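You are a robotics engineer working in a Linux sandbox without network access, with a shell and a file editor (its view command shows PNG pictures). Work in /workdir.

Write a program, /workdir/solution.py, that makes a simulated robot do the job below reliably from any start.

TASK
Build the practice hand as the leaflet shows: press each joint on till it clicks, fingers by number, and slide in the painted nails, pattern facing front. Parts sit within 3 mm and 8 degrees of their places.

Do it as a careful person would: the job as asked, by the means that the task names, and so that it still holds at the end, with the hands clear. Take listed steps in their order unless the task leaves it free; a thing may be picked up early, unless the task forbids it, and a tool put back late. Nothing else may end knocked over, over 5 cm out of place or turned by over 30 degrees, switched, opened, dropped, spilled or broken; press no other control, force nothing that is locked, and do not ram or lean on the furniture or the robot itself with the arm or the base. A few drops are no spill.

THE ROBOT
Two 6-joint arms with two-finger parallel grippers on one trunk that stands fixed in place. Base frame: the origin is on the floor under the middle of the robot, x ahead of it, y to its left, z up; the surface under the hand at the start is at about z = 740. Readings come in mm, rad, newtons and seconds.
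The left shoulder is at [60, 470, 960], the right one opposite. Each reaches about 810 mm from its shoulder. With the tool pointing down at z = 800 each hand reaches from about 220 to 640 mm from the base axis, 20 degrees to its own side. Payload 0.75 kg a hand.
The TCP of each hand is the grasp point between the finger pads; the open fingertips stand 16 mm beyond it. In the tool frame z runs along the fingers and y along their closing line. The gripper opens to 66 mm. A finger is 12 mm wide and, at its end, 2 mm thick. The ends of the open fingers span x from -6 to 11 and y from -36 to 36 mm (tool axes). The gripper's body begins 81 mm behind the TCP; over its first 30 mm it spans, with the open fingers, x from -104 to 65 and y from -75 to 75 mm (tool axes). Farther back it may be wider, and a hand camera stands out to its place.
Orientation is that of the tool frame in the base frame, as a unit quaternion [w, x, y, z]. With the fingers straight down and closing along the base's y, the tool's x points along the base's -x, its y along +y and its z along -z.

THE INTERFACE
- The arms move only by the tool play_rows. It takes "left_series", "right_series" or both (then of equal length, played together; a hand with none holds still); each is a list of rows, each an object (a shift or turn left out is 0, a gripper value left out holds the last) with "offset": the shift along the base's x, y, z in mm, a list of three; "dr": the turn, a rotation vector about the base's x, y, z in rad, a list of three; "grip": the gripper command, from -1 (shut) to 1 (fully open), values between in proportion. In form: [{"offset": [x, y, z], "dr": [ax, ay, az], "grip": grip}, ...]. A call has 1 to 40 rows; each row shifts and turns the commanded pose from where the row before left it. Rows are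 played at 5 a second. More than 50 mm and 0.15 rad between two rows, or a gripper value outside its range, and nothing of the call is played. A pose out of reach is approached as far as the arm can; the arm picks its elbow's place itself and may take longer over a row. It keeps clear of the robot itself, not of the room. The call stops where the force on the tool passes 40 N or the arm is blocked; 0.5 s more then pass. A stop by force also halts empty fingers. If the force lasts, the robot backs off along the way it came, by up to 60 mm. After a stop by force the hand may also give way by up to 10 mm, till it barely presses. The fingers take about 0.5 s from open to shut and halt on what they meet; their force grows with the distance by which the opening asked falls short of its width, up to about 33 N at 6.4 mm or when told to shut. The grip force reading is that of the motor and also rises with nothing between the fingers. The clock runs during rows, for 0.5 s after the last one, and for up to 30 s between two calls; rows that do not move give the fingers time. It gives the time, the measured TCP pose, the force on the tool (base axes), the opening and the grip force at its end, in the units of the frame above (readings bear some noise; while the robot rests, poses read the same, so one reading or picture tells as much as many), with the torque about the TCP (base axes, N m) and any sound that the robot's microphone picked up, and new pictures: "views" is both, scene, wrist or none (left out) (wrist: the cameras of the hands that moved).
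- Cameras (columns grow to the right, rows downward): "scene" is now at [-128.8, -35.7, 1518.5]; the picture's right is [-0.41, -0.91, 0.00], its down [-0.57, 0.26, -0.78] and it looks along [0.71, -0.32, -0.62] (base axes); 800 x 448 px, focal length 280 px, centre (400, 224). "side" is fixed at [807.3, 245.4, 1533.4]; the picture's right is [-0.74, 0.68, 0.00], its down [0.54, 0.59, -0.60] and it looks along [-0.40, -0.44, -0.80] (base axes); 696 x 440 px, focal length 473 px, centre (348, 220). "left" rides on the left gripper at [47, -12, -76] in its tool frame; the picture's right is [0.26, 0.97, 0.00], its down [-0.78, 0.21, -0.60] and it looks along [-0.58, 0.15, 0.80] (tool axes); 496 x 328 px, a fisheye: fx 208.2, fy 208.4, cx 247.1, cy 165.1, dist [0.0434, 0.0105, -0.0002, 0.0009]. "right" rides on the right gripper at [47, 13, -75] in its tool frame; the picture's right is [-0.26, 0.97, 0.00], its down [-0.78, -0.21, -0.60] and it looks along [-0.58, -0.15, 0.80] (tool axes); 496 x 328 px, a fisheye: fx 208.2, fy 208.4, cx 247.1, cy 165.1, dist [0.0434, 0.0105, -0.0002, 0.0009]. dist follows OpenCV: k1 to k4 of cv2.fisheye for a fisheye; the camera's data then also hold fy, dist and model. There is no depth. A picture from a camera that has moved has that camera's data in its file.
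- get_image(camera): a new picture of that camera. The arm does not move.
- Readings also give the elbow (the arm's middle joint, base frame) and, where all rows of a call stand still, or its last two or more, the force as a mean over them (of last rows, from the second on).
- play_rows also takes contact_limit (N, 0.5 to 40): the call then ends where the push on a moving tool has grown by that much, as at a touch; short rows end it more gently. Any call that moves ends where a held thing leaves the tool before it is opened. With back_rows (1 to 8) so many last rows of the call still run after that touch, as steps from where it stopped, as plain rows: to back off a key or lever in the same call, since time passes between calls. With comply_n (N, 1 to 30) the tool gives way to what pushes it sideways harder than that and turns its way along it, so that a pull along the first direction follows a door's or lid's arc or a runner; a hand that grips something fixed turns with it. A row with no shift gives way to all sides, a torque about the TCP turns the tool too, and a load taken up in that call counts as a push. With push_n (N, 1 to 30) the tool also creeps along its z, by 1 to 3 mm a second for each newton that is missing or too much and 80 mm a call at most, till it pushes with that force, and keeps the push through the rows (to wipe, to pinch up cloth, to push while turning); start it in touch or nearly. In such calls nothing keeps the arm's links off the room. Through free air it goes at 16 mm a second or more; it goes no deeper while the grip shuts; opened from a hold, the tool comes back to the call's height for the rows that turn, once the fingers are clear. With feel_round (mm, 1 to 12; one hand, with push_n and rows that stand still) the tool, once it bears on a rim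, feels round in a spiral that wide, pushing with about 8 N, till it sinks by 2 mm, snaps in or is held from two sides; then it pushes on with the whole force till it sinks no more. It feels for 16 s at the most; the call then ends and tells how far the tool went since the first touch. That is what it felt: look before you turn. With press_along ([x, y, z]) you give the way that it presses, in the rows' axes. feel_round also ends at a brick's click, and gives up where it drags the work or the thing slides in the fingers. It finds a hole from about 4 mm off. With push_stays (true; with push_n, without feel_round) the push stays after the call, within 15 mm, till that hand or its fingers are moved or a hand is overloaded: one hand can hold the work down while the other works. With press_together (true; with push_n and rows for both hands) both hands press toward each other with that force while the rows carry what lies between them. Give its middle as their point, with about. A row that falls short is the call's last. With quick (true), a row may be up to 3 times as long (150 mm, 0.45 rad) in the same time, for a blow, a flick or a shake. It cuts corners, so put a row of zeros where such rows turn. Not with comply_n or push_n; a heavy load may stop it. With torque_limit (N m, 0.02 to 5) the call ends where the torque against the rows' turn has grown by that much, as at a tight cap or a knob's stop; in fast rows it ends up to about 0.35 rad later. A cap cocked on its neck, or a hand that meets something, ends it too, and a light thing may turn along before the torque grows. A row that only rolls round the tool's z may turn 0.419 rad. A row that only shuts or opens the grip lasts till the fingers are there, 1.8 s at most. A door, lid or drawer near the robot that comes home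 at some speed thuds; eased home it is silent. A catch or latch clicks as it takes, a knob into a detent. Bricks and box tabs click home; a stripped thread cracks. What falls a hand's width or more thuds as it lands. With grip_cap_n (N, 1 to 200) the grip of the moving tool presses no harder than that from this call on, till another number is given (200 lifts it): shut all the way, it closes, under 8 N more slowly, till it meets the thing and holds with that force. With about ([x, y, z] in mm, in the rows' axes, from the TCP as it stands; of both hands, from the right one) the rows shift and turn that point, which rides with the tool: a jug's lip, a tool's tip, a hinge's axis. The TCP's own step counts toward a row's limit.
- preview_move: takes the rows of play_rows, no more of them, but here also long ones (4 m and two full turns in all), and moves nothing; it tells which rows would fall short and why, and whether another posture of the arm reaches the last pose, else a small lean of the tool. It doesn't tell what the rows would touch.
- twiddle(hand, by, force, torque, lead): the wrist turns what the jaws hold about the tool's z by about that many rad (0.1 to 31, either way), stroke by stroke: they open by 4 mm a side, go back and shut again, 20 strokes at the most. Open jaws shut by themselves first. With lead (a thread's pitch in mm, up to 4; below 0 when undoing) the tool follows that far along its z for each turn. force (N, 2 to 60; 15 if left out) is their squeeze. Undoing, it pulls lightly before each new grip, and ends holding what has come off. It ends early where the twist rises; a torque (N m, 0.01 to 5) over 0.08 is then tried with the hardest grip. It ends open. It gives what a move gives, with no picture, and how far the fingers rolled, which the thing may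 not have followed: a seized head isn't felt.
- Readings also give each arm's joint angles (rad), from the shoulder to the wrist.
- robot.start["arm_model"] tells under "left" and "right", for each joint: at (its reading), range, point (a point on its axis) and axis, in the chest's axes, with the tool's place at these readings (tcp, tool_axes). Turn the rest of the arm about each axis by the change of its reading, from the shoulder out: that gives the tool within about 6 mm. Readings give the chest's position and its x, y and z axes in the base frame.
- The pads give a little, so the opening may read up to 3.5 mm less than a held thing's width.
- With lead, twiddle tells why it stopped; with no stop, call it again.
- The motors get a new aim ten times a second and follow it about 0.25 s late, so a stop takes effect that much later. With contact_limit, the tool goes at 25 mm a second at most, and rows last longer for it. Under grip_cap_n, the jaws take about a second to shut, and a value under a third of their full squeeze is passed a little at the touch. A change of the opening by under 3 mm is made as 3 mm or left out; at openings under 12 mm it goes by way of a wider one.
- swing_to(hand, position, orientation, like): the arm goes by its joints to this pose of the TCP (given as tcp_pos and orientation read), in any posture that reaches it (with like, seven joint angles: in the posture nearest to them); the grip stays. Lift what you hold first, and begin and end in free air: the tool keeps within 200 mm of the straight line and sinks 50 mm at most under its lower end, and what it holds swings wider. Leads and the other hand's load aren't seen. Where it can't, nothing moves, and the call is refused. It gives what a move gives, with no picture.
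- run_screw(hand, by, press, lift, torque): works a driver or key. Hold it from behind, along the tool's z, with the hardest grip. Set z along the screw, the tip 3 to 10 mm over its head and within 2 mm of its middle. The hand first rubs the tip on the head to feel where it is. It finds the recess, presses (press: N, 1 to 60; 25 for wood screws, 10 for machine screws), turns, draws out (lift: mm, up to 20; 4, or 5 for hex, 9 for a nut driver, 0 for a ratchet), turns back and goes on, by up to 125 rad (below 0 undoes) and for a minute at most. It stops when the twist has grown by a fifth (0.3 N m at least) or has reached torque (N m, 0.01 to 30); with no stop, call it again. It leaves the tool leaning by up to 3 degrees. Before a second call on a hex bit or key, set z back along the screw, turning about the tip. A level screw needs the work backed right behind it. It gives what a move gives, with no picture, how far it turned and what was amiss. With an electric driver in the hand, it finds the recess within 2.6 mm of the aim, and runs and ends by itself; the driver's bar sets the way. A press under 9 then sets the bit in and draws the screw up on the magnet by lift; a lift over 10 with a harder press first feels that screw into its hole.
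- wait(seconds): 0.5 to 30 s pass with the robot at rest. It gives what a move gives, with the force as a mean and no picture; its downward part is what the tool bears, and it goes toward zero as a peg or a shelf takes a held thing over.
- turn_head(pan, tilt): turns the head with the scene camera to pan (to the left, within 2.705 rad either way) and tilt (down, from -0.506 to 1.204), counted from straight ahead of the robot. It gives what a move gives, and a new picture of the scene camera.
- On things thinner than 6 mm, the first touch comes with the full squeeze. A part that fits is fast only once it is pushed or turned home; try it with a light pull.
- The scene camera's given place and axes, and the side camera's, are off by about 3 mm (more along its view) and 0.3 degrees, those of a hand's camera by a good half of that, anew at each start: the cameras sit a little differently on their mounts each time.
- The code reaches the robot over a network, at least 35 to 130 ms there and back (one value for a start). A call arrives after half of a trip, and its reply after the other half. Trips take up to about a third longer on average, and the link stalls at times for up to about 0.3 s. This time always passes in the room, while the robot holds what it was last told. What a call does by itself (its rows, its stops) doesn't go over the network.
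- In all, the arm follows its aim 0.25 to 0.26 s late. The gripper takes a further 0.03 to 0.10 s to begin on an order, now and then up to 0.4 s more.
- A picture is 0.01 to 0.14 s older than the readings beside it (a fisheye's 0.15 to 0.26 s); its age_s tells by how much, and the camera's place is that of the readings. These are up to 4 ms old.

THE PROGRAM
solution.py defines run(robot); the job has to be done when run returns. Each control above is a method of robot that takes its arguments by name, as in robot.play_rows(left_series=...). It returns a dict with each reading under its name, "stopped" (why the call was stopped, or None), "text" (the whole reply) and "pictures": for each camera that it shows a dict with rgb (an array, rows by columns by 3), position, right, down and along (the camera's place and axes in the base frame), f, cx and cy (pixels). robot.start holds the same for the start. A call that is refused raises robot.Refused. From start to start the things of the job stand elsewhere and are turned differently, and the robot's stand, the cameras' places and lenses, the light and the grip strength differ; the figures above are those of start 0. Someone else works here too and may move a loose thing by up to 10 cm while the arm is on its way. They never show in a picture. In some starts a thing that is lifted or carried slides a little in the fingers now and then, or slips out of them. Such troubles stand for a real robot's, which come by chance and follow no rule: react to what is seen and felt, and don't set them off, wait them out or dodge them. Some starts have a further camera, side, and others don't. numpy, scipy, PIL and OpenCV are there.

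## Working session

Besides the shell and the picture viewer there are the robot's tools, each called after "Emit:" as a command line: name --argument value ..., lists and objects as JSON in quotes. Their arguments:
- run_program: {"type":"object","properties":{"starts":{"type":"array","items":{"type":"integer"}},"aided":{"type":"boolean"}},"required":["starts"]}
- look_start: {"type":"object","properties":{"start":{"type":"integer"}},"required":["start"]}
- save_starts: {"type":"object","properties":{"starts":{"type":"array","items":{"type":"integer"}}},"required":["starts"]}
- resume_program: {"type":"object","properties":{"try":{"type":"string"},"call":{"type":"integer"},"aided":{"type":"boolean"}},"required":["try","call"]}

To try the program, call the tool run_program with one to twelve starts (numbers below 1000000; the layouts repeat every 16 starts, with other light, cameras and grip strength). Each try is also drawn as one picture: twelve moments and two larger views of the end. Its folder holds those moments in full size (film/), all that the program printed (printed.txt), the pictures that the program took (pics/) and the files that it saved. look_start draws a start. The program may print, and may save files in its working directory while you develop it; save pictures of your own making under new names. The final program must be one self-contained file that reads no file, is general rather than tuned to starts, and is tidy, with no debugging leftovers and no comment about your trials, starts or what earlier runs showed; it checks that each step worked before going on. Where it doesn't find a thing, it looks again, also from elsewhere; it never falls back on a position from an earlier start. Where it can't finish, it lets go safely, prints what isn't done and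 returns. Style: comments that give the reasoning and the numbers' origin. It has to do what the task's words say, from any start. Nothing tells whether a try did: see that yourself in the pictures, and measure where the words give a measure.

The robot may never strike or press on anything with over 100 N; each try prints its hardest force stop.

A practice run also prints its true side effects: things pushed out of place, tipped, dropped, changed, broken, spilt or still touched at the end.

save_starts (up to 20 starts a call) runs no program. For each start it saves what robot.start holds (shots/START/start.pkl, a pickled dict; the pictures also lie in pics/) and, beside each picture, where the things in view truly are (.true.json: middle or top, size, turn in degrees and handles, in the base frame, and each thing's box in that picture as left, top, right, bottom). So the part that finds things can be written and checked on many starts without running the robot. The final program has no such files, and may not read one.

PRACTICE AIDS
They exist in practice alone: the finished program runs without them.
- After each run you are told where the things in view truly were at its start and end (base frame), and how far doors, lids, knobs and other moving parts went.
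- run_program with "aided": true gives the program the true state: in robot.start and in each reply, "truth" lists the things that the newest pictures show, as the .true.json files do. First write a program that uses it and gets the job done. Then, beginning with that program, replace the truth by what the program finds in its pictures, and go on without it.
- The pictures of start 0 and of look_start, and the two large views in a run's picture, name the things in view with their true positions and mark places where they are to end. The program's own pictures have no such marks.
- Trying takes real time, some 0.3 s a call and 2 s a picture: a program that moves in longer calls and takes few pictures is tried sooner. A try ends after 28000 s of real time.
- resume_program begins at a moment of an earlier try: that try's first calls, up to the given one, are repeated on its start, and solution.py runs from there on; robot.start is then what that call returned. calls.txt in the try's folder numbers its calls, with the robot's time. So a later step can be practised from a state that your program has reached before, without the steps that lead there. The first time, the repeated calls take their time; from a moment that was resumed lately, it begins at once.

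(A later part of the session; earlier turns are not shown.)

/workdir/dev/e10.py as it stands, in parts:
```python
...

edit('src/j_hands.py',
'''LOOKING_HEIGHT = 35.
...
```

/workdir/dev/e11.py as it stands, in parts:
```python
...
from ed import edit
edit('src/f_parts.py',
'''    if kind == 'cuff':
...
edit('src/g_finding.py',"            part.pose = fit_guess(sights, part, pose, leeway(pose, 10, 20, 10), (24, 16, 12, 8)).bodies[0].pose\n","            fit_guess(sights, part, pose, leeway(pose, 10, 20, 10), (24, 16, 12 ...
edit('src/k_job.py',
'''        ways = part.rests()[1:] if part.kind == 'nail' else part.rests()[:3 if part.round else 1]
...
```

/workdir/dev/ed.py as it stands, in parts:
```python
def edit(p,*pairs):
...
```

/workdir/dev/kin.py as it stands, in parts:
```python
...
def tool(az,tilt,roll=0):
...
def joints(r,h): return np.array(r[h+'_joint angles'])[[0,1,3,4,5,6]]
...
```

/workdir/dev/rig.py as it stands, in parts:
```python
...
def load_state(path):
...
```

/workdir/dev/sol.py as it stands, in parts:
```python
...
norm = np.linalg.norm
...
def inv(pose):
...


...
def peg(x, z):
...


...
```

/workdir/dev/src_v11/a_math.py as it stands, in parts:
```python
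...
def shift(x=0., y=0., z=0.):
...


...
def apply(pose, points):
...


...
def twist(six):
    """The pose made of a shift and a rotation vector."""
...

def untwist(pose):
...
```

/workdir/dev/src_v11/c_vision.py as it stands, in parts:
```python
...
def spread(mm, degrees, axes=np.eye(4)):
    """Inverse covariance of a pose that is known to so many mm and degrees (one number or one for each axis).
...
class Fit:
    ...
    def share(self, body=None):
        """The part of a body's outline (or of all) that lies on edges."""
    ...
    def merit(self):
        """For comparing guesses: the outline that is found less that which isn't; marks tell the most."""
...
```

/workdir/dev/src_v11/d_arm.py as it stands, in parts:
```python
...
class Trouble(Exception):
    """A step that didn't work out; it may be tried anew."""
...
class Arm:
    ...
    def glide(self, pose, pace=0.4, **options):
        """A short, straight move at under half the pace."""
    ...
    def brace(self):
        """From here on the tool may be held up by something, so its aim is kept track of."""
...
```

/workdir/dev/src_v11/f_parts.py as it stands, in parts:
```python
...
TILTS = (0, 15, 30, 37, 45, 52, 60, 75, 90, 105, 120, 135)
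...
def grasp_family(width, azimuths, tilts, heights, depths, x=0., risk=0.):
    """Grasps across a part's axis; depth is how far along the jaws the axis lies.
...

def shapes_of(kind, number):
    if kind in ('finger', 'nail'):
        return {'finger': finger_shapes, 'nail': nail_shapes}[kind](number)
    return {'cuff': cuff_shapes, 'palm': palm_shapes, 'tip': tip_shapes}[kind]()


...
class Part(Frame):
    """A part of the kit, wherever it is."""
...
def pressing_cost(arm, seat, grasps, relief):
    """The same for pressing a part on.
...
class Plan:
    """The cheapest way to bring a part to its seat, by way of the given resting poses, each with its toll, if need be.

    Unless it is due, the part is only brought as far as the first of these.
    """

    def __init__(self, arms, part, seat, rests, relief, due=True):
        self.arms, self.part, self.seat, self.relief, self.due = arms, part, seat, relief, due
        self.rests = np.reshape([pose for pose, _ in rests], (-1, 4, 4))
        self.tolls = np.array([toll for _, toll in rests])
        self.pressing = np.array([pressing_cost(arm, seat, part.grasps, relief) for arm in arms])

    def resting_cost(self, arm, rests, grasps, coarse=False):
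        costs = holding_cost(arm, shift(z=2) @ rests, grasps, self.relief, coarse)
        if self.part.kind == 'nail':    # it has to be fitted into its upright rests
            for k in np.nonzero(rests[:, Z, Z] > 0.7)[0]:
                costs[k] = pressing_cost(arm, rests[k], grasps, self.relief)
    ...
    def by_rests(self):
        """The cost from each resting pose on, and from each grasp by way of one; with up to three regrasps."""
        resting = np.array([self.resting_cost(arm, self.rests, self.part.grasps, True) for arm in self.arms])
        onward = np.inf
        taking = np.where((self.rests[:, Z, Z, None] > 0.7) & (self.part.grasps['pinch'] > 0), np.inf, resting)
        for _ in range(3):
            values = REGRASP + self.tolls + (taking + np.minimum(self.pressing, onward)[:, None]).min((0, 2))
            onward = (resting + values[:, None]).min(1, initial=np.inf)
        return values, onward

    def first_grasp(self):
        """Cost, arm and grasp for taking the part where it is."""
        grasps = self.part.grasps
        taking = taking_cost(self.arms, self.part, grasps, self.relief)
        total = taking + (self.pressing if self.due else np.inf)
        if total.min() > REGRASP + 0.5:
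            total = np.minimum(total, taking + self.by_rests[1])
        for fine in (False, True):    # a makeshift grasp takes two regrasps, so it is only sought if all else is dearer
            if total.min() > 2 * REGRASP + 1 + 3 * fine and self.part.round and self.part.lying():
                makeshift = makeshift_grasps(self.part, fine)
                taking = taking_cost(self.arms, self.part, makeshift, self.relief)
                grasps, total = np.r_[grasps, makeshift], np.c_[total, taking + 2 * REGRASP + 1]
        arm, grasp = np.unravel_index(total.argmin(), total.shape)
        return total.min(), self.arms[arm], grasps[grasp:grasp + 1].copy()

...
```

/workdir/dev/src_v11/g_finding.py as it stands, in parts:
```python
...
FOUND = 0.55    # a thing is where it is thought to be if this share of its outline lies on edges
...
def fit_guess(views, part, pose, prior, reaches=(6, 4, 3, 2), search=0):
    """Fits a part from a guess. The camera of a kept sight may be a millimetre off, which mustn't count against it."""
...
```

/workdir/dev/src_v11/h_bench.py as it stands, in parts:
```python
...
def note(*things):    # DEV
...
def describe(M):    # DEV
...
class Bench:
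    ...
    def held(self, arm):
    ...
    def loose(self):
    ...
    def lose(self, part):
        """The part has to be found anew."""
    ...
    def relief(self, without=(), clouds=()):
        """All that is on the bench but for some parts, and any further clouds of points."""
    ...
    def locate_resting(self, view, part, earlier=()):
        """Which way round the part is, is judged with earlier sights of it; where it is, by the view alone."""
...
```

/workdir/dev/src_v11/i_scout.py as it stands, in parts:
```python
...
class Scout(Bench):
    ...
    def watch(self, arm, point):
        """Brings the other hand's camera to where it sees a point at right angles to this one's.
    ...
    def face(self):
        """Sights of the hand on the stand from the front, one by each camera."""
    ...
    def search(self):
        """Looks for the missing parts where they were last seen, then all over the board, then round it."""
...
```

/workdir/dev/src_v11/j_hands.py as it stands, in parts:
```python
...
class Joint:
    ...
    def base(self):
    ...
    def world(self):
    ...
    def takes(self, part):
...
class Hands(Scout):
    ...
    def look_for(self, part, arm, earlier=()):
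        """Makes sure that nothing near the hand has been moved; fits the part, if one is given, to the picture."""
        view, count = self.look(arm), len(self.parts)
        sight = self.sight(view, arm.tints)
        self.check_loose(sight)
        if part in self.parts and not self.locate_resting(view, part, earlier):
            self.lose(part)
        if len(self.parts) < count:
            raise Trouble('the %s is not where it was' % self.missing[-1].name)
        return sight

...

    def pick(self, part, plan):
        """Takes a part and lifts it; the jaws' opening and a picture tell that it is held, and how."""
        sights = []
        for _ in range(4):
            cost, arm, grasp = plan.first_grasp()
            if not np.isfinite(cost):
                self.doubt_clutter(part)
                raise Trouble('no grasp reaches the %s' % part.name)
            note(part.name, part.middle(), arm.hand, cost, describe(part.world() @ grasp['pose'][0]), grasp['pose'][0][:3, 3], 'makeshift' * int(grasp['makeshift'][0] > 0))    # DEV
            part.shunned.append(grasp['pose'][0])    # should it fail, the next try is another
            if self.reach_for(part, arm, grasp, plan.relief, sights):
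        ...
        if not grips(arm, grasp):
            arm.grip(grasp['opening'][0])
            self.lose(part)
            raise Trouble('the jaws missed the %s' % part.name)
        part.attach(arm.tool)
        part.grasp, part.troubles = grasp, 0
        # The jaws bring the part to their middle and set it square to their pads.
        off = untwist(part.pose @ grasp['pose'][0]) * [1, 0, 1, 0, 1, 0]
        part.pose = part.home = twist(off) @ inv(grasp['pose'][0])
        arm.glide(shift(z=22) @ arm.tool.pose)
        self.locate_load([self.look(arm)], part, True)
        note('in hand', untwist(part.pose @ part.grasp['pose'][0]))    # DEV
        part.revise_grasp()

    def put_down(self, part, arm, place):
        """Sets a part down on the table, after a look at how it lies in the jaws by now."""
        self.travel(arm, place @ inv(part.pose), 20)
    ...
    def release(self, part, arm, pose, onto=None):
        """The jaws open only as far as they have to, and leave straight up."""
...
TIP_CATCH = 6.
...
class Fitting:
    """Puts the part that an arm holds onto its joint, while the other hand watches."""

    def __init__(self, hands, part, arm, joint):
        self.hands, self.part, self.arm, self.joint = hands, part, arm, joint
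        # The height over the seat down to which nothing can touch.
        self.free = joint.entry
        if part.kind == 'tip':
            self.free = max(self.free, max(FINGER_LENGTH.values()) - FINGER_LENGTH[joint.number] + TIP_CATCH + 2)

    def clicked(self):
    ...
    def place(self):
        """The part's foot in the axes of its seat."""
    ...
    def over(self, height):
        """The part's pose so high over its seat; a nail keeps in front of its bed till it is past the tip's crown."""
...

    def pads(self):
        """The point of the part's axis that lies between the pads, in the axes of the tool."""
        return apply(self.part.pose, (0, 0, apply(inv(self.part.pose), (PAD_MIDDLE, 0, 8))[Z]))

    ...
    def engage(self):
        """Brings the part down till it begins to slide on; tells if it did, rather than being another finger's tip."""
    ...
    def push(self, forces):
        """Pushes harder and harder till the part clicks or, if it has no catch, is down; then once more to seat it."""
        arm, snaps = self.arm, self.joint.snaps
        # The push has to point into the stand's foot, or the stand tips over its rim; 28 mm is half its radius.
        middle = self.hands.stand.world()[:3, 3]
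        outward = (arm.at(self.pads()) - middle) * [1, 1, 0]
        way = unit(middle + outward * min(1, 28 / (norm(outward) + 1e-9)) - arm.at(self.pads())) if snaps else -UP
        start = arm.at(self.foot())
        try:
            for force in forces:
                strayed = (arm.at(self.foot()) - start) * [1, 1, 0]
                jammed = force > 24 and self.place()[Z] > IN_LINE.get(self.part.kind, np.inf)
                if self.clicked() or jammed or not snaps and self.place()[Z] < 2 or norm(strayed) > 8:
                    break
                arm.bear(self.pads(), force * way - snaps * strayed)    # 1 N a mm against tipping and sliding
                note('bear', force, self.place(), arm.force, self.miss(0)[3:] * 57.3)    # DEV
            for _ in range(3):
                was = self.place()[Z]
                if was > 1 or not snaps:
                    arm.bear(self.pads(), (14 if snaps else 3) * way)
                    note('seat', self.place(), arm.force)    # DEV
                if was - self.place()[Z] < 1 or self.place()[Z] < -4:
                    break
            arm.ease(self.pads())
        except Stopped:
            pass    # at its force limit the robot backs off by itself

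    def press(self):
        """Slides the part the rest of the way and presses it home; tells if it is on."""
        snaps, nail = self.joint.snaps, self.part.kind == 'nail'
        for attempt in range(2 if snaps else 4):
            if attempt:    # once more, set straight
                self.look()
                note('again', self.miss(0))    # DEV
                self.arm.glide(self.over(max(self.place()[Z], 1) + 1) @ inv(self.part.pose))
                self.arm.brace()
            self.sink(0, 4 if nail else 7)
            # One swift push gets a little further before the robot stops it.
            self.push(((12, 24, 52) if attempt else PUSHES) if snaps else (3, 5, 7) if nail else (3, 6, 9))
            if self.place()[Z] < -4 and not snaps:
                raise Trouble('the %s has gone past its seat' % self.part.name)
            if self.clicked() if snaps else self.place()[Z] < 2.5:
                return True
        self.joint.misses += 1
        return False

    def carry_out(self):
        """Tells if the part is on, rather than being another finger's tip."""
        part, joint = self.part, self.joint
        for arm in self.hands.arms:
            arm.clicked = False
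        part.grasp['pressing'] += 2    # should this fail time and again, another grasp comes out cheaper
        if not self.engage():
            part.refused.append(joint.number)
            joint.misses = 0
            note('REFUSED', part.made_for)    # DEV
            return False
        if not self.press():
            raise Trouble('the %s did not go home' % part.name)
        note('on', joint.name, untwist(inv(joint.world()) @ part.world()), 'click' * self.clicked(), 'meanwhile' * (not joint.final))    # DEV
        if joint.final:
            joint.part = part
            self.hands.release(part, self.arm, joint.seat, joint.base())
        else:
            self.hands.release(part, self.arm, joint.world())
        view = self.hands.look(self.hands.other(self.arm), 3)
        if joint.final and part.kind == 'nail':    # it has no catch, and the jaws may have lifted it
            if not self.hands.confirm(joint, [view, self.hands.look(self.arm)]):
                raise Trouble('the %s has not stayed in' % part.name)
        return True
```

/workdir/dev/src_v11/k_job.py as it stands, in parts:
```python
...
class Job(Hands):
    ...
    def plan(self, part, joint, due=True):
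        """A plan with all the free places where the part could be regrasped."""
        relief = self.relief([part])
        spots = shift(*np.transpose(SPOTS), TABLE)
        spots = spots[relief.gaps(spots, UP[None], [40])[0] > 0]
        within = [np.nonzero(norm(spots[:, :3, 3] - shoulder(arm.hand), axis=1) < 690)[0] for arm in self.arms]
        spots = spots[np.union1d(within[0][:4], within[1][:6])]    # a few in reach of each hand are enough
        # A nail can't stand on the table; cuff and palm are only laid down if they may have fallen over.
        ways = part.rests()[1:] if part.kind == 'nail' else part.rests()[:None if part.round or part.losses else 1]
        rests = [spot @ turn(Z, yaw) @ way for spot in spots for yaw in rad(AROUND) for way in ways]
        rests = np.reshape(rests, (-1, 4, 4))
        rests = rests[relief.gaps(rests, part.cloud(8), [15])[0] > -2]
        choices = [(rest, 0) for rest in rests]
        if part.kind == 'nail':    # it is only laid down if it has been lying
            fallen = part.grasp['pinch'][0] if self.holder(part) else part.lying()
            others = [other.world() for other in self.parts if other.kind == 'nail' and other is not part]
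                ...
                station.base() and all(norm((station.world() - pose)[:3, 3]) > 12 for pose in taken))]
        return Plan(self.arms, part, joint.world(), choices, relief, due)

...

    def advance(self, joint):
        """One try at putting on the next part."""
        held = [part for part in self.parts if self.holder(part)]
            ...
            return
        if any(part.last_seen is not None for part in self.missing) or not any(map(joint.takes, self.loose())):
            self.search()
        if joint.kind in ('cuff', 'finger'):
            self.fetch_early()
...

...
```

```bash
cd /workdir; python - <<'E'
import sys; sys.path.insert(0,'dev')
from ed import edit
edit('src/f_parts.py','''def shapes_of(kind, number):
''','''def top_grasps(part):
    """Grasps for pressing a part harder than the pads' friction can, which gives out from about 33 N on.

    The lower corner of the jaws wedges on the slope of a tip's crown, or rests on the shoulder beside a peg.
    """
    height, y, thick, wide = (32.3, 1.5, 9.5, 15.5) if part.kind == 'tip' else (part.trunk + 4, 0, 6.4, 9)
    grasps = np.concatenate([grasp_family(width, azimuths, TILTS[1:7], (height,), (15,), x)
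                             for x in ((PALM_SEAT[3][X], PALM_SEAT[4][X]) if part.kind == 'palm' else (0,))
                             for width, azimuths in ((thick, (0, 180)), (wide, (90, 270)))])
    grasps['pose'] = shift(y=y) @ grasps['pose'] @ shift(x=3.5 * np.sign(grasps['pose'][:, Z, X]))
    return grasps


def shapes_of(kind, number):
''','''    Unless it is due, the part is only brought as far as the first of these.
    """

    def __init__(self, arms, part, seat, rests, relief, due=True):
        self.arms, self.part, self.seat, self.relief, self.due = arms, part, seat, relief, due
''','''    Unless it is due, the part is only brought as far as the first of these.
    """

    def __init__(self, arms, part, grasps, seat, rests, relief, due=True):
        self.arms, self.part, self.grasps, self.seat, self.relief, self.due = arms, part, grasps, seat, relief, due
''','''pressing_cost(arm, seat, part.grasps, relief) for arm in arms])''','''pressing_cost(arm, seat, grasps, relief) for arm in arms])''',
'''self.resting_cost(arm, self.rests, self.part.grasps, True)''','''self.resting_cost(arm, self.rests, self.grasps, True)''',
'''(self.part.grasps['pinch'] > 0), np.inf''','''(self.grasps['pinch'] > 0), np.inf''',
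'''        grasps = self.part.grasps
        taking = taking_cost''','''        grasps = self.grasps
        taking = taking_cost''')
edit('src/j_hands.py','''    def pick(self, part, plan):
        """Takes a part and lifts it; the jaws' opening and a picture tell that it is held, and how."""
''','''    def seize(self, part, plan):
        """Shuts the jaws on a part; their opening tells that it is held."""
''','''        part.pose = part.home = twist(off) @ inv(grasp['pose'][0])
        arm.glide(shift(z=22) @ arm.tool.pose)
''','''        part.pose = part.home = twist(off) @ inv(grasp['pose'][0])
        return arm

    def pick(self, part, plan):
        """Takes a part and lifts it; a picture tells how it lies in the jaws."""
        arm = self.seize(part, plan)
        arm.glide(shift(z=22) @ arm.tool.pose)
''','''    def pads(self):
''','''    def slid(self):
        """No part gets so far below its seat; the jaws do, if it slides through them."""
        return self.joint.snaps and self.place()[Z] < -2.5

    def pads(self):
''','''                if self.clicked() or jammed or not snaps and self.place()[Z] < 2 or norm(strayed) > 8:
''','''                if self.clicked() or jammed or self.slid() or not snaps and self.place()[Z] < 2 or norm(strayed) > 8:
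''','''            if self.clicked() if snaps else self.place()[Z] < 2.5:
                return True
''','''            if self.clicked() if snaps else self.place()[Z] < 2.5:
                return True
            if self.slid():    # it is left standing on its peg, to be taken by its top
                self.hands.release(self.part, self.arm, self.joint.world() @ shift(z=2))
                raise Trouble('the %s has slid through the jaws' % self.part.name)
''','''    def carry_out(self):
        """Tells if the part is on, rather than being another finger's tip."""
''','''    def carry_out(self, engaged=False):
        """Tells if the part is on, rather than being another finger's tip."""
''','''        if not self.engage():
            part.refused''','''        if engaged:
            self.hands.watch(self.arm, self.over(joint.entry)[:3, 3])
        elif not self.engage():
            part.refused''')
edit('src/k_job.py','''        return Plan(self.arms, part, joint.world(), choices, relief, due)''','''        return Plan(self.arms, part, part.grasps, joint.world(), choices, relief, due)''',
'''    def advance(self, joint):
''','''    def left_on(self, joint):
        """The part that has stayed on a joint's peg without a click, if there is one; it is only sought if one may have."""
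        there = [part for part in self.loose() if norm((part.world() - joint.world())[:3, 3]) < 15]
        part = next(filter(joint.takes, there + self.missing), None)
        if not part or not joint.snaps:
            return None
        if part in there:
            self.lose(part)
        sights, fits = self.face(), []
        for sight in sights:
            sight.bodies = sight.fixtures + self.parts + [part]
        for height in (1.5, TIP_CATCH):
            fit = fit_guess(sights, part, joint.world() @ shift(z=height), spread((0.5, 0.5, 3), (2, 2, 4)))
            note('left on?', '%d/%d' % (fit.hits.sum(), fit.tried.sum()), untwist(inv(joint.world()) @ part.pose))    # DEV
            if fit.share() > FOUND:
                fits.append((fit.merit(), part.pose))
        if fits:
            part.pose = max(fits, key=lambda pair: pair[0])[1]
            self.missing.remove(part)
            self.parts.append(part)
            return part

    def advance(self, joint):
''','''        if any(part.last_seen is not None for part in self.missing) or not any(map(joint.takes, self.loose())):
            self.search()
''','''        part = self.left_on(joint)
        if part:
            plan = Plan(self.arms, part, top_grasps(part), part.world(), [], self.relief([part]))
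            Fitting(self, part, self.seize(part, plan), joint).carry_out(engaged=True)
            return
        untried = [part for part in self.loose() if joint.takes(part) and joint.number not in part.refused]
        if any(part.last_seen is not None or joint.takes(part) and not untried for part in self.missing):
            self.search()
''')
E
sed -n '/^class Sight/,/^class /p' src/g_finding.py | head -40; sed -n '/^class Search/,/^class PalmSearch/p' src/g_finding.py
```

```text
class Sight(View):
    """A view that is kept to find things in: its camera and the jaws stay where they were."""
    STRIDE = 2    # px between the rays that tell what is hidden

    def __init__(self, view, fixtures, jaws, tints):
        vars(self).update(vars(view))
        self.frame = Frame(view.frame.world())
        self.fixtures = self.bodies = fixtures + [Frame(jaw.world(), None, jaw.shapes) for jaw in jaws]
        self.size = self.image[::self.STRIDE, ::self.STRIDE].shape[:2]
        pixels = self.STRIDE * np.stack(grid(*map(np.arange, self.size))[::-1], 1).astype(float)
        self.beams = self.rays(pixels)
        self.depth, paint, _ = self.cast(self.beams)
        self.depth[~self.inside(pixels) | self.grown(paint == INK['robot'], 3)] = 0
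        # The board's own colour tells the tint of light and camera; tints holds that of its first pictures.
        self.hue = hue_of(cv2.GaussianBlur(self.image, (0, 0), 0.8))
        on_board = self.hue[::self.STRIDE, ::self.STRIDE].reshape(-1, 2)[(paint == INK['board']) & (self.depth > 0)]
        if len(tints) < 5 and len(on_board) > 300:
            tints.append(np.median(on_board, axis=0) - HUES['board'])
        self.tint = np.median(tints, axis=0) if tints else self.tint
        self.hue -= self.tint

    def grown(self, mask, by):
        return cv2.dilate(np.uint8(mask).reshape(self.size), np.ones((2 * by + 1,) * 2)).ravel() > 0

    def covered(self, bodies):
        return self.grown(self.cast(self.beams, bodies)[2] >= 0, 1)

    def sample(self, points):
        """For points in space: the hue seen there, the ray's number and a weight, which is 0 where hidden."""
        local = apply(inv(self.frame.world()), points)
        distance = norm(local, axis=1)
        column, row = np.clip(np.round(self.project(local)), 0, np.array(self.image.shape[1::-1]) - 1).astype(int).T
        beam = row // self.STRIDE * self.size[1] + column // self.STRIDE
        weight = (self.depth[beam] > distance - 3) * (local[:, Z] > 0) * np.minimum(self.focal[0] / distance, 1)
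        return self.hue[row, column], beam.astype(np.int32), weight.astype(np.float32)


def ground(board, places):
    """The height of board or table at some places."""
    local = apply(inv(board.world()), np.c_[places, np.zeros(len(places))])
class Search:
    """Looks for loose parts of one paint: first where all sights agree on its colour, then by their outlines."""
    CELL, YAWS = 2., rad(np.arange(0, 360, 10))
    RESTS = 2                            # standing and lying
    LEVELS, SWELL = (8., 24., 40.), 0    # heights over the ground at which colours are compared; mm added to a part
    DEMANDS = 0.7, 0.55                  # labels and pegs break up the paint, so less is asked in the end

    def __init__(self, sights, board, stand, known, paint):
        self.sights, self.board, self.stand, self.known, self.paint = sights, board, stand, list(known), paint
        axes = np.arange(230, 800, self.CELL), np.arange(-520, 420, self.CELL)    # the table within reach
        self.size, self.places = tuple(map(len, axes)), np.stack(grid(*axes), 1)
        self.ground = self.heights()
        points = np.vstack([np.c_[self.places, self.ground + level] for level in self.LEVELS])
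        self.samples = [self.sample(sight, points) for sight in sights]
        self.spent = np.zeros(len(points), bool)
        self.explain(self.known)

    def heights(self):
        return ground(self.board, self.places) + 17 * (norm(self.places - self.stand.world()[:2, 3], axis=1) < 55)

    def sample(self, sight, points):
        hues, beam, weight = sight.sample(points)
        return shows(hues, HUES[self.paint]), beam, weight

    def explain(self, parts):
        """What these parts cover in the pictures says nothing about others."""
        for sight, (_, beam, weight) in zip(self.sights, self.samples):
            weight[sight.covered(parts)[beam]] = 0

    def stencil(self, part, pose):
        """The cells that a resting part fills, level by level."""
        steps = np.arange(-(part.length // 4 + 22), part.length // 4 + 23) * self.CELL
        z, x, y = grid(self.LEVELS, steps, steps)
        points = apply(inv(pose), np.c_[x, y, z])
        filled = np.zeros(len(points), bool)
        for solid in part.solids:
            near = np.nonzero(norm(points - solid.middle, axis=1) < solid.radius)[0]
            filled[near] |= (solid.distance(points[near]) < self.SWELL) & (solid.paint == part.solids[0].paint)
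        return filled.reshape(len(self.LEVELS), len(steps), -1).astype(np.float32)

    def guesses(self, stencils, demand):
        """Parts and poses whose stencils fit the best spot about equally well.

        A cell counts for a part where more than the share demand of the sights shows the paint.
        """
        agreed = sum(weight * (shown - demand) for shown, _, weight in self.samples) / (
            sum(weight for _, _, weight in self.samples) + 0.5)
        agreed = np.where(self.spent, -0.3, agreed).astype(np.float32).reshape((-1,) + self.size)
        scores = np.zeros((len(stencils), len(self.places)), np.float32)
        for row, (*_, stencil) in zip(scores, stencils):
            for layer, cells in zip(agreed, stencil / np.sqrt(stencil.sum())):
                if cells.any():
                    row += cv2.filter2D(layer, -1, cells, borderType=cv2.BORDER_CONSTANT).ravel()
        spot = self.places[scores.max(0).argmax()]
        near = np.nonzero(norm(self.places - spot, axis=1) < 12)[0]
        scores, best = scores[:, near], {}
        for (part, rest, yaw, _), row in zip(stencils, scores):
            if row.max() > max(0.8, 0.75 * scores.max(), best.get((part, rest), (0,))[0]):
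                best[part, rest] = row.max(), near[row.argmax()], yaw
        return spot, [(part, rest, cell, yaw) for (part, rest), (_, cell, yaw) in best.items()]

    def poses(self, part, rest, cell, yaw):
        """A blob doesn't tell which way round a part is, unless it stands on a keyed holder."""
        at = shift(*self.places[cell], self.ground[cell])
        if rest:
            return [at @ turn(Z, yaw + half) @ part.rests()[rest] @ roll
                    for half in (0, np.pi) for roll in part.rolls()]
        if not part.round:
            return [at @ turn(Z, yaw + half) for half in (0, np.pi)]
        holder = holder_under(self.board, at[:3, 3])
        return at @ turn(Z, self.YAWS[::4]) if holder is None else [holder]

    def judge(self, part, pose):
        """Fits a guess to the nearest sights; its merit is the outline that is found less that which isn't."""
        part.parent, part.pose = None, pose
        for sight in self.sights:
            sight.bodies = sight.fixtures + self.known + [part]
        clear = [-sight.sample(part.middle()[None] + 3 * UP)[2][0] for sight in self.sights]
        sights = [self.sights[k] for k in np.argsort(clear)[:7]]
        degrees = 8 if holder_under(self.board, pose[:3, 3]) is None else 2
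        if part.kind == 'palm' and part.lying():    # it is so large that it mostly lies propped up on something
            fit_guess(sights, part, pose, leeway(pose, 10, 20, 10), (24, 16, 12, 8))
        fit = fit_guess(sights, part, part.pose, leeway(part.pose, 3, degrees, 1.5), (5, 3, 2))
        return fit.merit(), fit.share(), part.pose

    def readings(self, guesses):
        """Merit, share and pose of the best fit of each part that a spot may be."""
        judged = [(*self.judge(part, pose), part) for part, *guess in guesses for pose in self.poses(part, *guess)]
        for _ in range(2):
            _, share, pose, best = max(judged, key=lambda entry: entry[0])
            # A blob is drawn aside by things of a like colour, and doesn't show that a part is propped
            # up; so each lying part starts again from either end of the best fit.
            if best.round and abs(pose[Z, Z]) < 0.7 and share > 0.45:
                ends = pose, pose @ shift(z=best.trunk) @ turn(X, np.pi)
                judged += [(*self.judge(part, end @ roll), part) for part, rest, *_ in guesses if rest
                           for end in ends for roll in part.rolls()]
            if share > 0.75:
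                break
        return {entry[3].name: entry[:3] for entry in sorted(judged, key=lambda entry: entry[0])}

    def rolled(self, part, pose):
        """A lying part may be rolled to one side, though it seldom is; face up, it would show its label or slot."""
        judged = [self.judge(part, pose @ turn(Z, roll)) for roll in rad(np.arange(0, 360, 45))]
        odds = np.interp([pose[Z, Y] for _, _, pose in judged], (-1, -0.85, 0.85, 1), (8, 0, 0, 25))
        return judged[np.argmax(odds + [merit for merit, _, _ in judged])][2]

    def find(self, wanted):
        """Gives poses to the wanted parts that it finds and returns these.

        A thumb looks much like a tip, and fingers differ by 4 mm; so the spots are shared out once all are known.
        """
        kinds, spots = {part.name: part for part in wanted}, []
        stencils = [(part, rest, yaw, self.stencil(part, turn(Z, yaw) @ part.rests()[rest]))
                    for part in kinds.values() for rest in range(self.RESTS)
                    for yaw in self.YAWS[:36 if part.kind == 'palm' else 18 if rest or not part.round else 1]]
        for demand in np.repeat(self.DEMANDS, (len(wanted) + 1, 4)):
            spot, guesses = self.guesses(stencils, demand)
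            if not guesses:
                continue
            readings = self.readings(guesses)
            self.told(spot, readings)    # DEV
            name, (_, share, pose) = max(readings.items(), key=lambda item: item[1][0])
            if share > FOUND:
                spots.append((readings, Frame(pose, None, kinds[name].shapes)))
                if len(spots) == len(wanted):
                    break
                self.known.append(spots[-1][1])
                self.explain(self.known[-1:])
            self.spent |= np.tile(norm(self.places - spot, axis=1) < (10 if share > 0.35 else 30), len(self.LEVELS))
        merits = np.reshape([[readings.get(part.name, (-300,))[0] for part in wanted] for readings, _ in spots],
                            (-1, len(wanted)))
        self.merits = merits    # DEV
        found = []
        for row, column in zip(*linear_sum_assignment(merits, maximize=True)):
            (readings, stand_in), part = spots[row], wanted[column]
            _, share, pose = readings.get(part.name, (0, 0, None))
            if share > FOUND:
                self.known = [body for body in self.known if body is not stand_in]
                part.pose = self.rolled(part, pose) if part.round and abs(pose[Z, Z]) < 0.7 else pose
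                self.known.append(part)
                found.append(part)
        return found

    def told(self, spot, judged): pass    # DEV


class PalmSearch(Search):
```

```bash
cd /workdir; python - <<'E'
import sys; sys.path.insert(0,'dev')
from ed import edit
edit('src/f_parts.py','''    The lower corner of the jaws wedges on the slope of a tip's crown, or rests on the shoulder beside a peg.
    """''','''    The lower corner of the jaws wedges on the slope of a tip's crown, or rests on the shoulder beside a peg. The
    usual grasps remain as a last resort.
    """''','''np.sign(grasps['pose'][:, Z, X]))
    return grasps
''','''np.sign(grasps['pose'][:, Z, X]))
    usual = part.grasps.copy()
    usual['pressing'] += 8
    return np.r_[grasps, usual]
''')
edit('src/j_hands.py','''        if part in self.parts and not self.locate_resting(view, part, earlier):''','''        if part in self.loose() and not self.locate_resting(view, part, earlier):''',
'''    def __init__(self, hands, part, arm, joint):
        self.hands, self.part, self.arm, self.joint = hands, part, arm, joint
''','''    def __init__(self, hands, part, arm, joint, engaged=False):
        self.hands, self.part, self.arm, self.joint = hands, part, arm, joint
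        self.engaged = engaged    # the part already stands on its peg, and is held by its top
''','''        """No part gets so far below its seat; the jaws do, if it slides through them."""
        return self.joint.snaps and self.place()[Z] < -2.5
''','''        """No part gets below its seat, so it has slid in the jaws; held by its top, it may do so by 3.5 mm more."""
        return self.joint.snaps and self.place()[Z] < -2.5 - 3.5 * self.engaged
''','''self.hands.release(self.part, self.arm, self.joint.world() @ shift(z=2))''','''self.hands.release(self.part, self.arm, self.joint.seat @ shift(z=2), self.joint.base())''',
'''    def carry_out(self, engaged=False):''','''    def carry_out(self):''',
'''        if engaged:
            self.hands.watch(self.arm, self.over(joint.entry)[:3, 3])
''','''        if self.engaged:
            self.hands.watch(self.arm, self.over(joint.entry)[:3, 3])
            self.arm.brace()
''')
edit('src/k_job.py','''        """The part that has stayed on a joint's peg without a click, if there is one; it is only sought if one may have."""
        there = [part for part in self.loose() if norm((part.world() - joint.world())[:3, 3]) < 15]
        part = next(filter(joint.takes, there + self.missing), None)
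        if not part or not joint.snaps:
            return None
        if part in there:
            self.lose(part)
        sights, fits = self.face(), []
''','''        """A part that was left on a joint's peg without a click, or has gone missing and is seen to stand there."""
        there = [part for part in self.parts if part.parent is joint.base()]
        part = next(filter(joint.takes, there + self.missing), None) if joint.snaps else None
        if not part:
            return None
        sights, fits = self.face(), []
        if part in there:
            self.lose(part)
''','''            part.pose = max(fits, key=lambda pair: pair[0])[1]
            self.missing.remove(part)
''','''            part.parent = joint.base()
            part.pose = part.home = inv(part.parent.world()) @ max(fits, key=lambda pair: pair[0])[1]
            self.missing.remove(part)
''','''            Fitting(self, part, self.seize(part, plan), joint).carry_out(engaged=True)
''','''            Fitting(self, part, self.seize(part, plan), joint, engaged=True).carry_out()
''')
E
python dev/build.py; python dev/final.py /tmp/x.py; cat > dev/t145.py <<'E'
from rig import *
sol.note=lambda *a:None
s=load_state('072_start107/s0509.pkl')
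# every snap joint: is there a top grasp, with the earlier parts on?
for k,j in enumerate(s.joints):
    if not j.snaps: continue
    saved=s.parts;s.parts=[]
    made={}
    for e in s.joints[:k+1]:
        p=Part(e.kind,e.number if e.kind!='tip' else 0);p.pose=e.world()@shift(z=2*(e is j));s.parts.append(p)
    plan=Plan(s.arms,p,top_grasps(p),p.world(),[],s.relief([p]))
    c,arm,g=plan.first_grasp()
    print(j.name,round(c,1),arm.hand,describe(p.world()@g['pose'][0]),g['width'],np.round(g['pose'][0][:3,3],1),np.round(apply(g['pose'][0],[[.5,0,16],[7.5,0,16]]),1).tolist())
    s.parts=saved
E
cd dev; python t145.py
```

```text
2800 lines; over 120: 0 max 120
palm 0.2 right az0 t37 [9.] [ 12.8  -3.4 105.3] [[12.8, 5.8, 92.2], [12.8, 0.2, 88.0]]
finger 1 0.5 left az0 t52 [9.] [-0.  -7.5 46.6] [[0.0, 4.8, 36.3], [0.0, 0.5, 30.8]]
finger 2 0.9 right az0 t60 [9.] [-0.  -9.5 61.3] [[0.0, 4.1, 52.8], [0.0, 0.6, 46.8]]
finger 3 0.5 right az0 t52 [9.] [-0.  -7.5 71.3] [[0.0, 4.8, 61.0], [0.0, 0.5, 55.5]]
finger 4 0.5 right az89 t45 [6.4] [ 5.7 -0.  67.3] [[-5.3, 0.0, 55.6], [-0.4, 0.0, 50.6]]
finger 5 0.3 right az89 t45 [6.4] [ 5.7 -0.  54.2] [[-5.3, 0.0, 42.5], [-0.4, 0.0, 37.5]]
tip 1 0.9 left az-89 t52 [9.5] [-7.5  1.5 47.1] [[4.8, 1.5, 36.8], [0.5, 1.5, 31.3]]
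tip 5 0.2 right az-1 t37 [15.5] [-0.  -1.9 48.5] [[0.0, 7.3, 35.4], [0.0, 1.7, 31.2]]
tip 2 1.0 right az0 t60 [15.5] [-0.  -8.  45.9] [[0.0, 5.6, 37.4], [0.0, 2.1, 31.4]]
tip 4 0.4 right az0 t45 [15.5] [-0.  -4.2 47.9] [[0.0, 6.8, 36.2], [0.0, 1.9, 31.2]]
tip 3 0.7 right az-1 t52 [15.5] [-0.  -6.  47.1] [[0.0, 6.3, 36.8], [0.0, 2.0, 31.3]]
```

```bash
cd /workdir; ls; ls dev | tail -40; cat solution.py; cat dev/rig.py
```

```text
dev
pics
runs
shots
solution.py
src
start0
tools
v
t67.py
t68.py
t7.py
t70.py
t71.py
t72.py
t73.py
t74.py
t75.py
t76.py
t77.py
t78.py
t79.py
t8.py
t80.py
t81.py
t82.py
t83.py
t84.py
t9.py
t90.py
t91.py
t92.py
t93.py
t94.py
t95.py
t96.py
t97.py
t98.py
t99.py
tr.py
vis.py
vw.py
x40.py
x41.py
x42.py
x43.py
x44.py
x45.py
x46.py
import sys; sys.path.insert(0,'/workdir/dev')
from rig import *
def run(robot):
    go(robot,until='tip 5',most={'tip 1':2})
from dbg import *
import sol,traceback
KIND={'cuff':'cuff','palm':'palm','fingertip':'tip','finger':'finger','thumb':'finger','nail':'nail'}
def fmt(t):
    if isinstance(t,str): return t
    return str(np.round(np.array(t,float)*([1,1,1,57.3,57.3,57.3] if np.size(t)==6 else 1),1))
def log(*things):
    with open('notes.txt','a') as f: f.write('[%d] '%R[0].n+' '.join(fmt(t) for t in things if not (isinstance(t,str) and not t))+'\n')
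R=[None];sol.note=log
class Quiet(Spy):
    def __getattr__(s,k):
        if k.startswith('__'): raise AttributeError(k)
        def f(**kw):
            r=getattr(s._r,k)(**kw);s.n+=1
            ex=[l[:170] for l in r['text'].split('\n') if l and not l.startswith(('left_','right_','time_s','chest','head','left joints','right joints','truth','stops so far','pictures','taken'))]
            if ex or r.get('stopped'): log('TEXT',str(ex),str(r.get('stopped'))[:40])
            if r.get('truth'): s.truth=r['truth']
            with open('calls.pkl','ab') as g: pickle.dump((s.n,k,kw,{a:b for a,b in r.items() if a not in('pictures','text')}),g)
            return r
        return f
def bname(s,b): return getattr(b,'name','board' if b is s.board else 'stand' if b is s.stand else 'jaw%d'%(1 if b.solids[0].middle[1]>0 else -1))
class Rig(Job):
    def view(s,arm):
        v=super().view(arm);v.file='pics/%03d_%s.png'%(s.robot.n,arm.hand);return v
    def trace(s,tag,V,fitted):
        with open('trace.pkl','ab') as f:
            pickle.dump((s.robot.n,tag,[(getattr(v,'file',None),v.frame.world(),[(bname(s,b),b.world(),b in fitted) for b in v.bodies]) for v in V]),f)
    def seen(s,arm,view,fit,before):
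        V=view if isinstance(view,list) else [view];s.trace('look',V,fit.bodies)
        log('   look',arm.hand[0],' '.join('%s %d/%d'%(bname(s,b).replace(' ','')[:7],h,t) for b,h,t in zip(fit.bodies,fit.hits,fit.tried) if t>5),step_between(before,arm.tool.pose),'stand',untwist(s.stand.pose)[[0,1,5]]*[1,1,57.3])
    def located(s,views,part,fits,fit,before):
        s.trace('locate',views,[part])
        log('   locate',part.name,'%d/%d'%(fit.hits.sum(),fit.tried.sum()),'' if fit.share()>=FOUND else 'FAILED',untwist(inv(before)@part.pose),str([int(f[0]) for f in fits]) if fits[1:] else '')
    def checkpoint(s,joint):
        r=s.robot;s.call=r.n;log('=====',joint.name,'t=%d'%s.arms[0].reply['time_s'])
        bodies=s.parts+s.missing;G=[p.grasps for p in bodies];f=s.floor
        for a in s.arms+[s]: a.robot=None
        for p in bodies: p.grasps=None;p.clouds={}
        s.floor=None;s.overview=True;s.board.clouds={};s.stand.clouds={}
        pickle.dump(s,open('s%04d.pkl'%r.n,'wb'));s.floor=f
        for a in s.arms+[s]: a.robot=r
        for p,g in zip(bodies,G): p.grasps=g
def spotline(J): return ', '.join('%s %d %.2f'%(n,m,sh) for n,(m,sh,M) in sorted(J.items(),key=lambda x:-x[1][0])[:4])
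def told(s,spot,J): log('   spot',spot,spotline(J))
Search.told=told
def load_state(path):
    s=pickle.load(open('/workdir/runs/'+path,'rb'))
    for p in s.parts+s.missing:
        q=Part(p.kind,p.number);p.grasps,p.shapes,p.solids,p.length=q.grasps,q.shapes,q.solids,q.length
        for k,v in vars(q).items(): vars(p).setdefault(k,v)
        if vars(p).pop('fixed',False): p.home=p.pose
    if isinstance(s.stations,list):
        s.stations={Joint('nail',j.number,j.onto,j.seat@turn(Z,rad(a)),10,False):abs(a)/3 for j in s.stations for a in ((0,-4,4) if j.number else (0,))}
    for f in [j for a in s.arms for j in zip(a.jaws,(1,-1))]: f[0].shapes=f[0].solids=jaw_shapes(f[1]);f[0].clouds={}
    vars(s).setdefault('doubtful',[]);vars(s).setdefault('overview',True);vars(s).setdefault('cut',0)
    for p in s.parts+s.missing:
        if p.grasp is not None and 'pinch' not in p.grasp.dtype.names:
            g=np.zeros(1,GRASP)
            for k in p.grasp.dtype.names: g[k]=p.grasp[k]
            p.grasp=g
    for a in s.arms:
        vars(a).setdefault('squeeze',200)
        if 'casts' in vars(a): a.tints=a.casts
    for a in s.arms:
        for f in [a.tool,a.camera]+a.jaws+[s.board,s.stand]: vars(f).setdefault('home',None)
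    s.lay_floor();return s
def resume(robot,path):
    robot=R[0]=Quiet(robot);s=load_state(path);robot.n=s.call
    for a in s.arms+[s]: a.robot=robot
    for a in s.arms: a.take(robot.start)
    return s
def go(robot,path=None,until=None,most=4):
    t=time.time()
    if path: job=resume(robot,path)
    else: R[0]=Quiet(robot);job=Rig(R[0])
    class Done(Exception): pass
    cp=Rig.checkpoint;count={}
    def checkpoint(s,j):
        cp(s,j);count[j.name]=count.get(j.name,0)+1
        if j.name==until or count[j.name]>(most.get(j.name,10) if isinstance(most,dict) else most): raise Done
    Rig.checkpoint=checkpoint
    try:
        if path: job.survey=lambda:None;Rig.survey=lambda s:None;del job.survey
        job.attempt(job.work);job.finish()
    except Done: print('stopped early')
    except Exception: print(traceback.format_exc()[-900:])
    print('calls',R[0].n,'real %d s'%(time.time()-t),'cpu %d'%time.process_time())
def dropping(numbers):
    "opens the jaws part way along the first carry of these nails"
    todo=dict(numbers)
    def go_(s,arm,pose,at_least=0.):
        p=s.held(arm)
        if p and p.kind=='nail' and p.number in todo:
            u=todo.pop(p.number);up,across=way_to(arm,pose,s.relief([p],[arm_cloud(s.other(arm))]),apply(p.pose,p.cloud(4)),at_least)
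            Q=np.array([arm.q]+up+across);run=np.r_[0,np.cumsum(norm(np.diff(Q,axis=0),axis=1))];k=np.searchsorted(run,u*run[-1])
            arm.follow(list(Q[1:k])+[np.array([np.interp(u*run[-1],run,c) for c in Q.T])]);arm.grip(30);log('DROPPED',p.name,p.middle());raise Stopped('dropped on purpose')
        return Job.go(s,arm,pose,at_least)
    Rig.go=go_
def dropping_any(counts,seed,lift=0):
    "opens the jaws part way along the carries of these parts to their seats"
    todo=dict(counts);rng=np.random.default_rng(seed)
    def go_(s,arm,pose,at_least=0.):
        p=s.held(arm)
        if p and todo.get(p.name,0)>0 and (pose@p.pose)[2,3]>790 and at_least==0:
            todo[p.name]-=1
            u=rng.uniform(.15,1);up,across=way_to(arm,pose,s.relief([p],[arm_cloud(s.other(arm))]),apply(p.pose,p.cloud(4)),at_least)
            Q=np.array([arm.q]+up+across);run=np.r_[0,np.cumsum(norm(np.diff(Q,axis=0),axis=1))];k=np.searchsorted(run,u*run[-1])
            path=list(Q[1:k])+[np.array([np.interp(u*run[-1],run,c) for c in Q.T])]
            # the jaws open while the arm still moves
            play=arm.play
            def play2(steps,opening=None,**o):
                rows=[{'offset':np.round(t[:3],3).tolist(),'dr':np.round(t[3:],5).tolist()} for t in steps][-40:]
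                rows[max(0,len(rows)-7)]['grip']=1.
                arm.take(s.robot.play_rows(**{arm.hand+'_series':rows}))
            arm.play=play2
            try: arm.follow(path)
            finally: del arm.play
            arm.slack=np.zeros(6);log('DROPPED',p.name,'u=%.2f'%u,p.middle());raise Stopped('dropped on purpose')
        return Job.go(s,arm,pose,at_least)
    Rig.go=go_
def keep_sights():
    def fm(s,sights):
        if any(p.losses for p in s.missing):
            S=[(v.file,v.frame.pose,[b.pose for b in v.fixtures[2:]]) for v in sights]
            pickle.dump((S,s.board.pose,s.stand.pose,[(p.name,p.world()) for p in s.parts],[(p.name,p.pose) for p in s.missing],s.robot.truth),open('f%04d.pk'%s.robot.n,'wb'))
        Job.find_missing(s,sights)
    Rig.find_missing=fm
```

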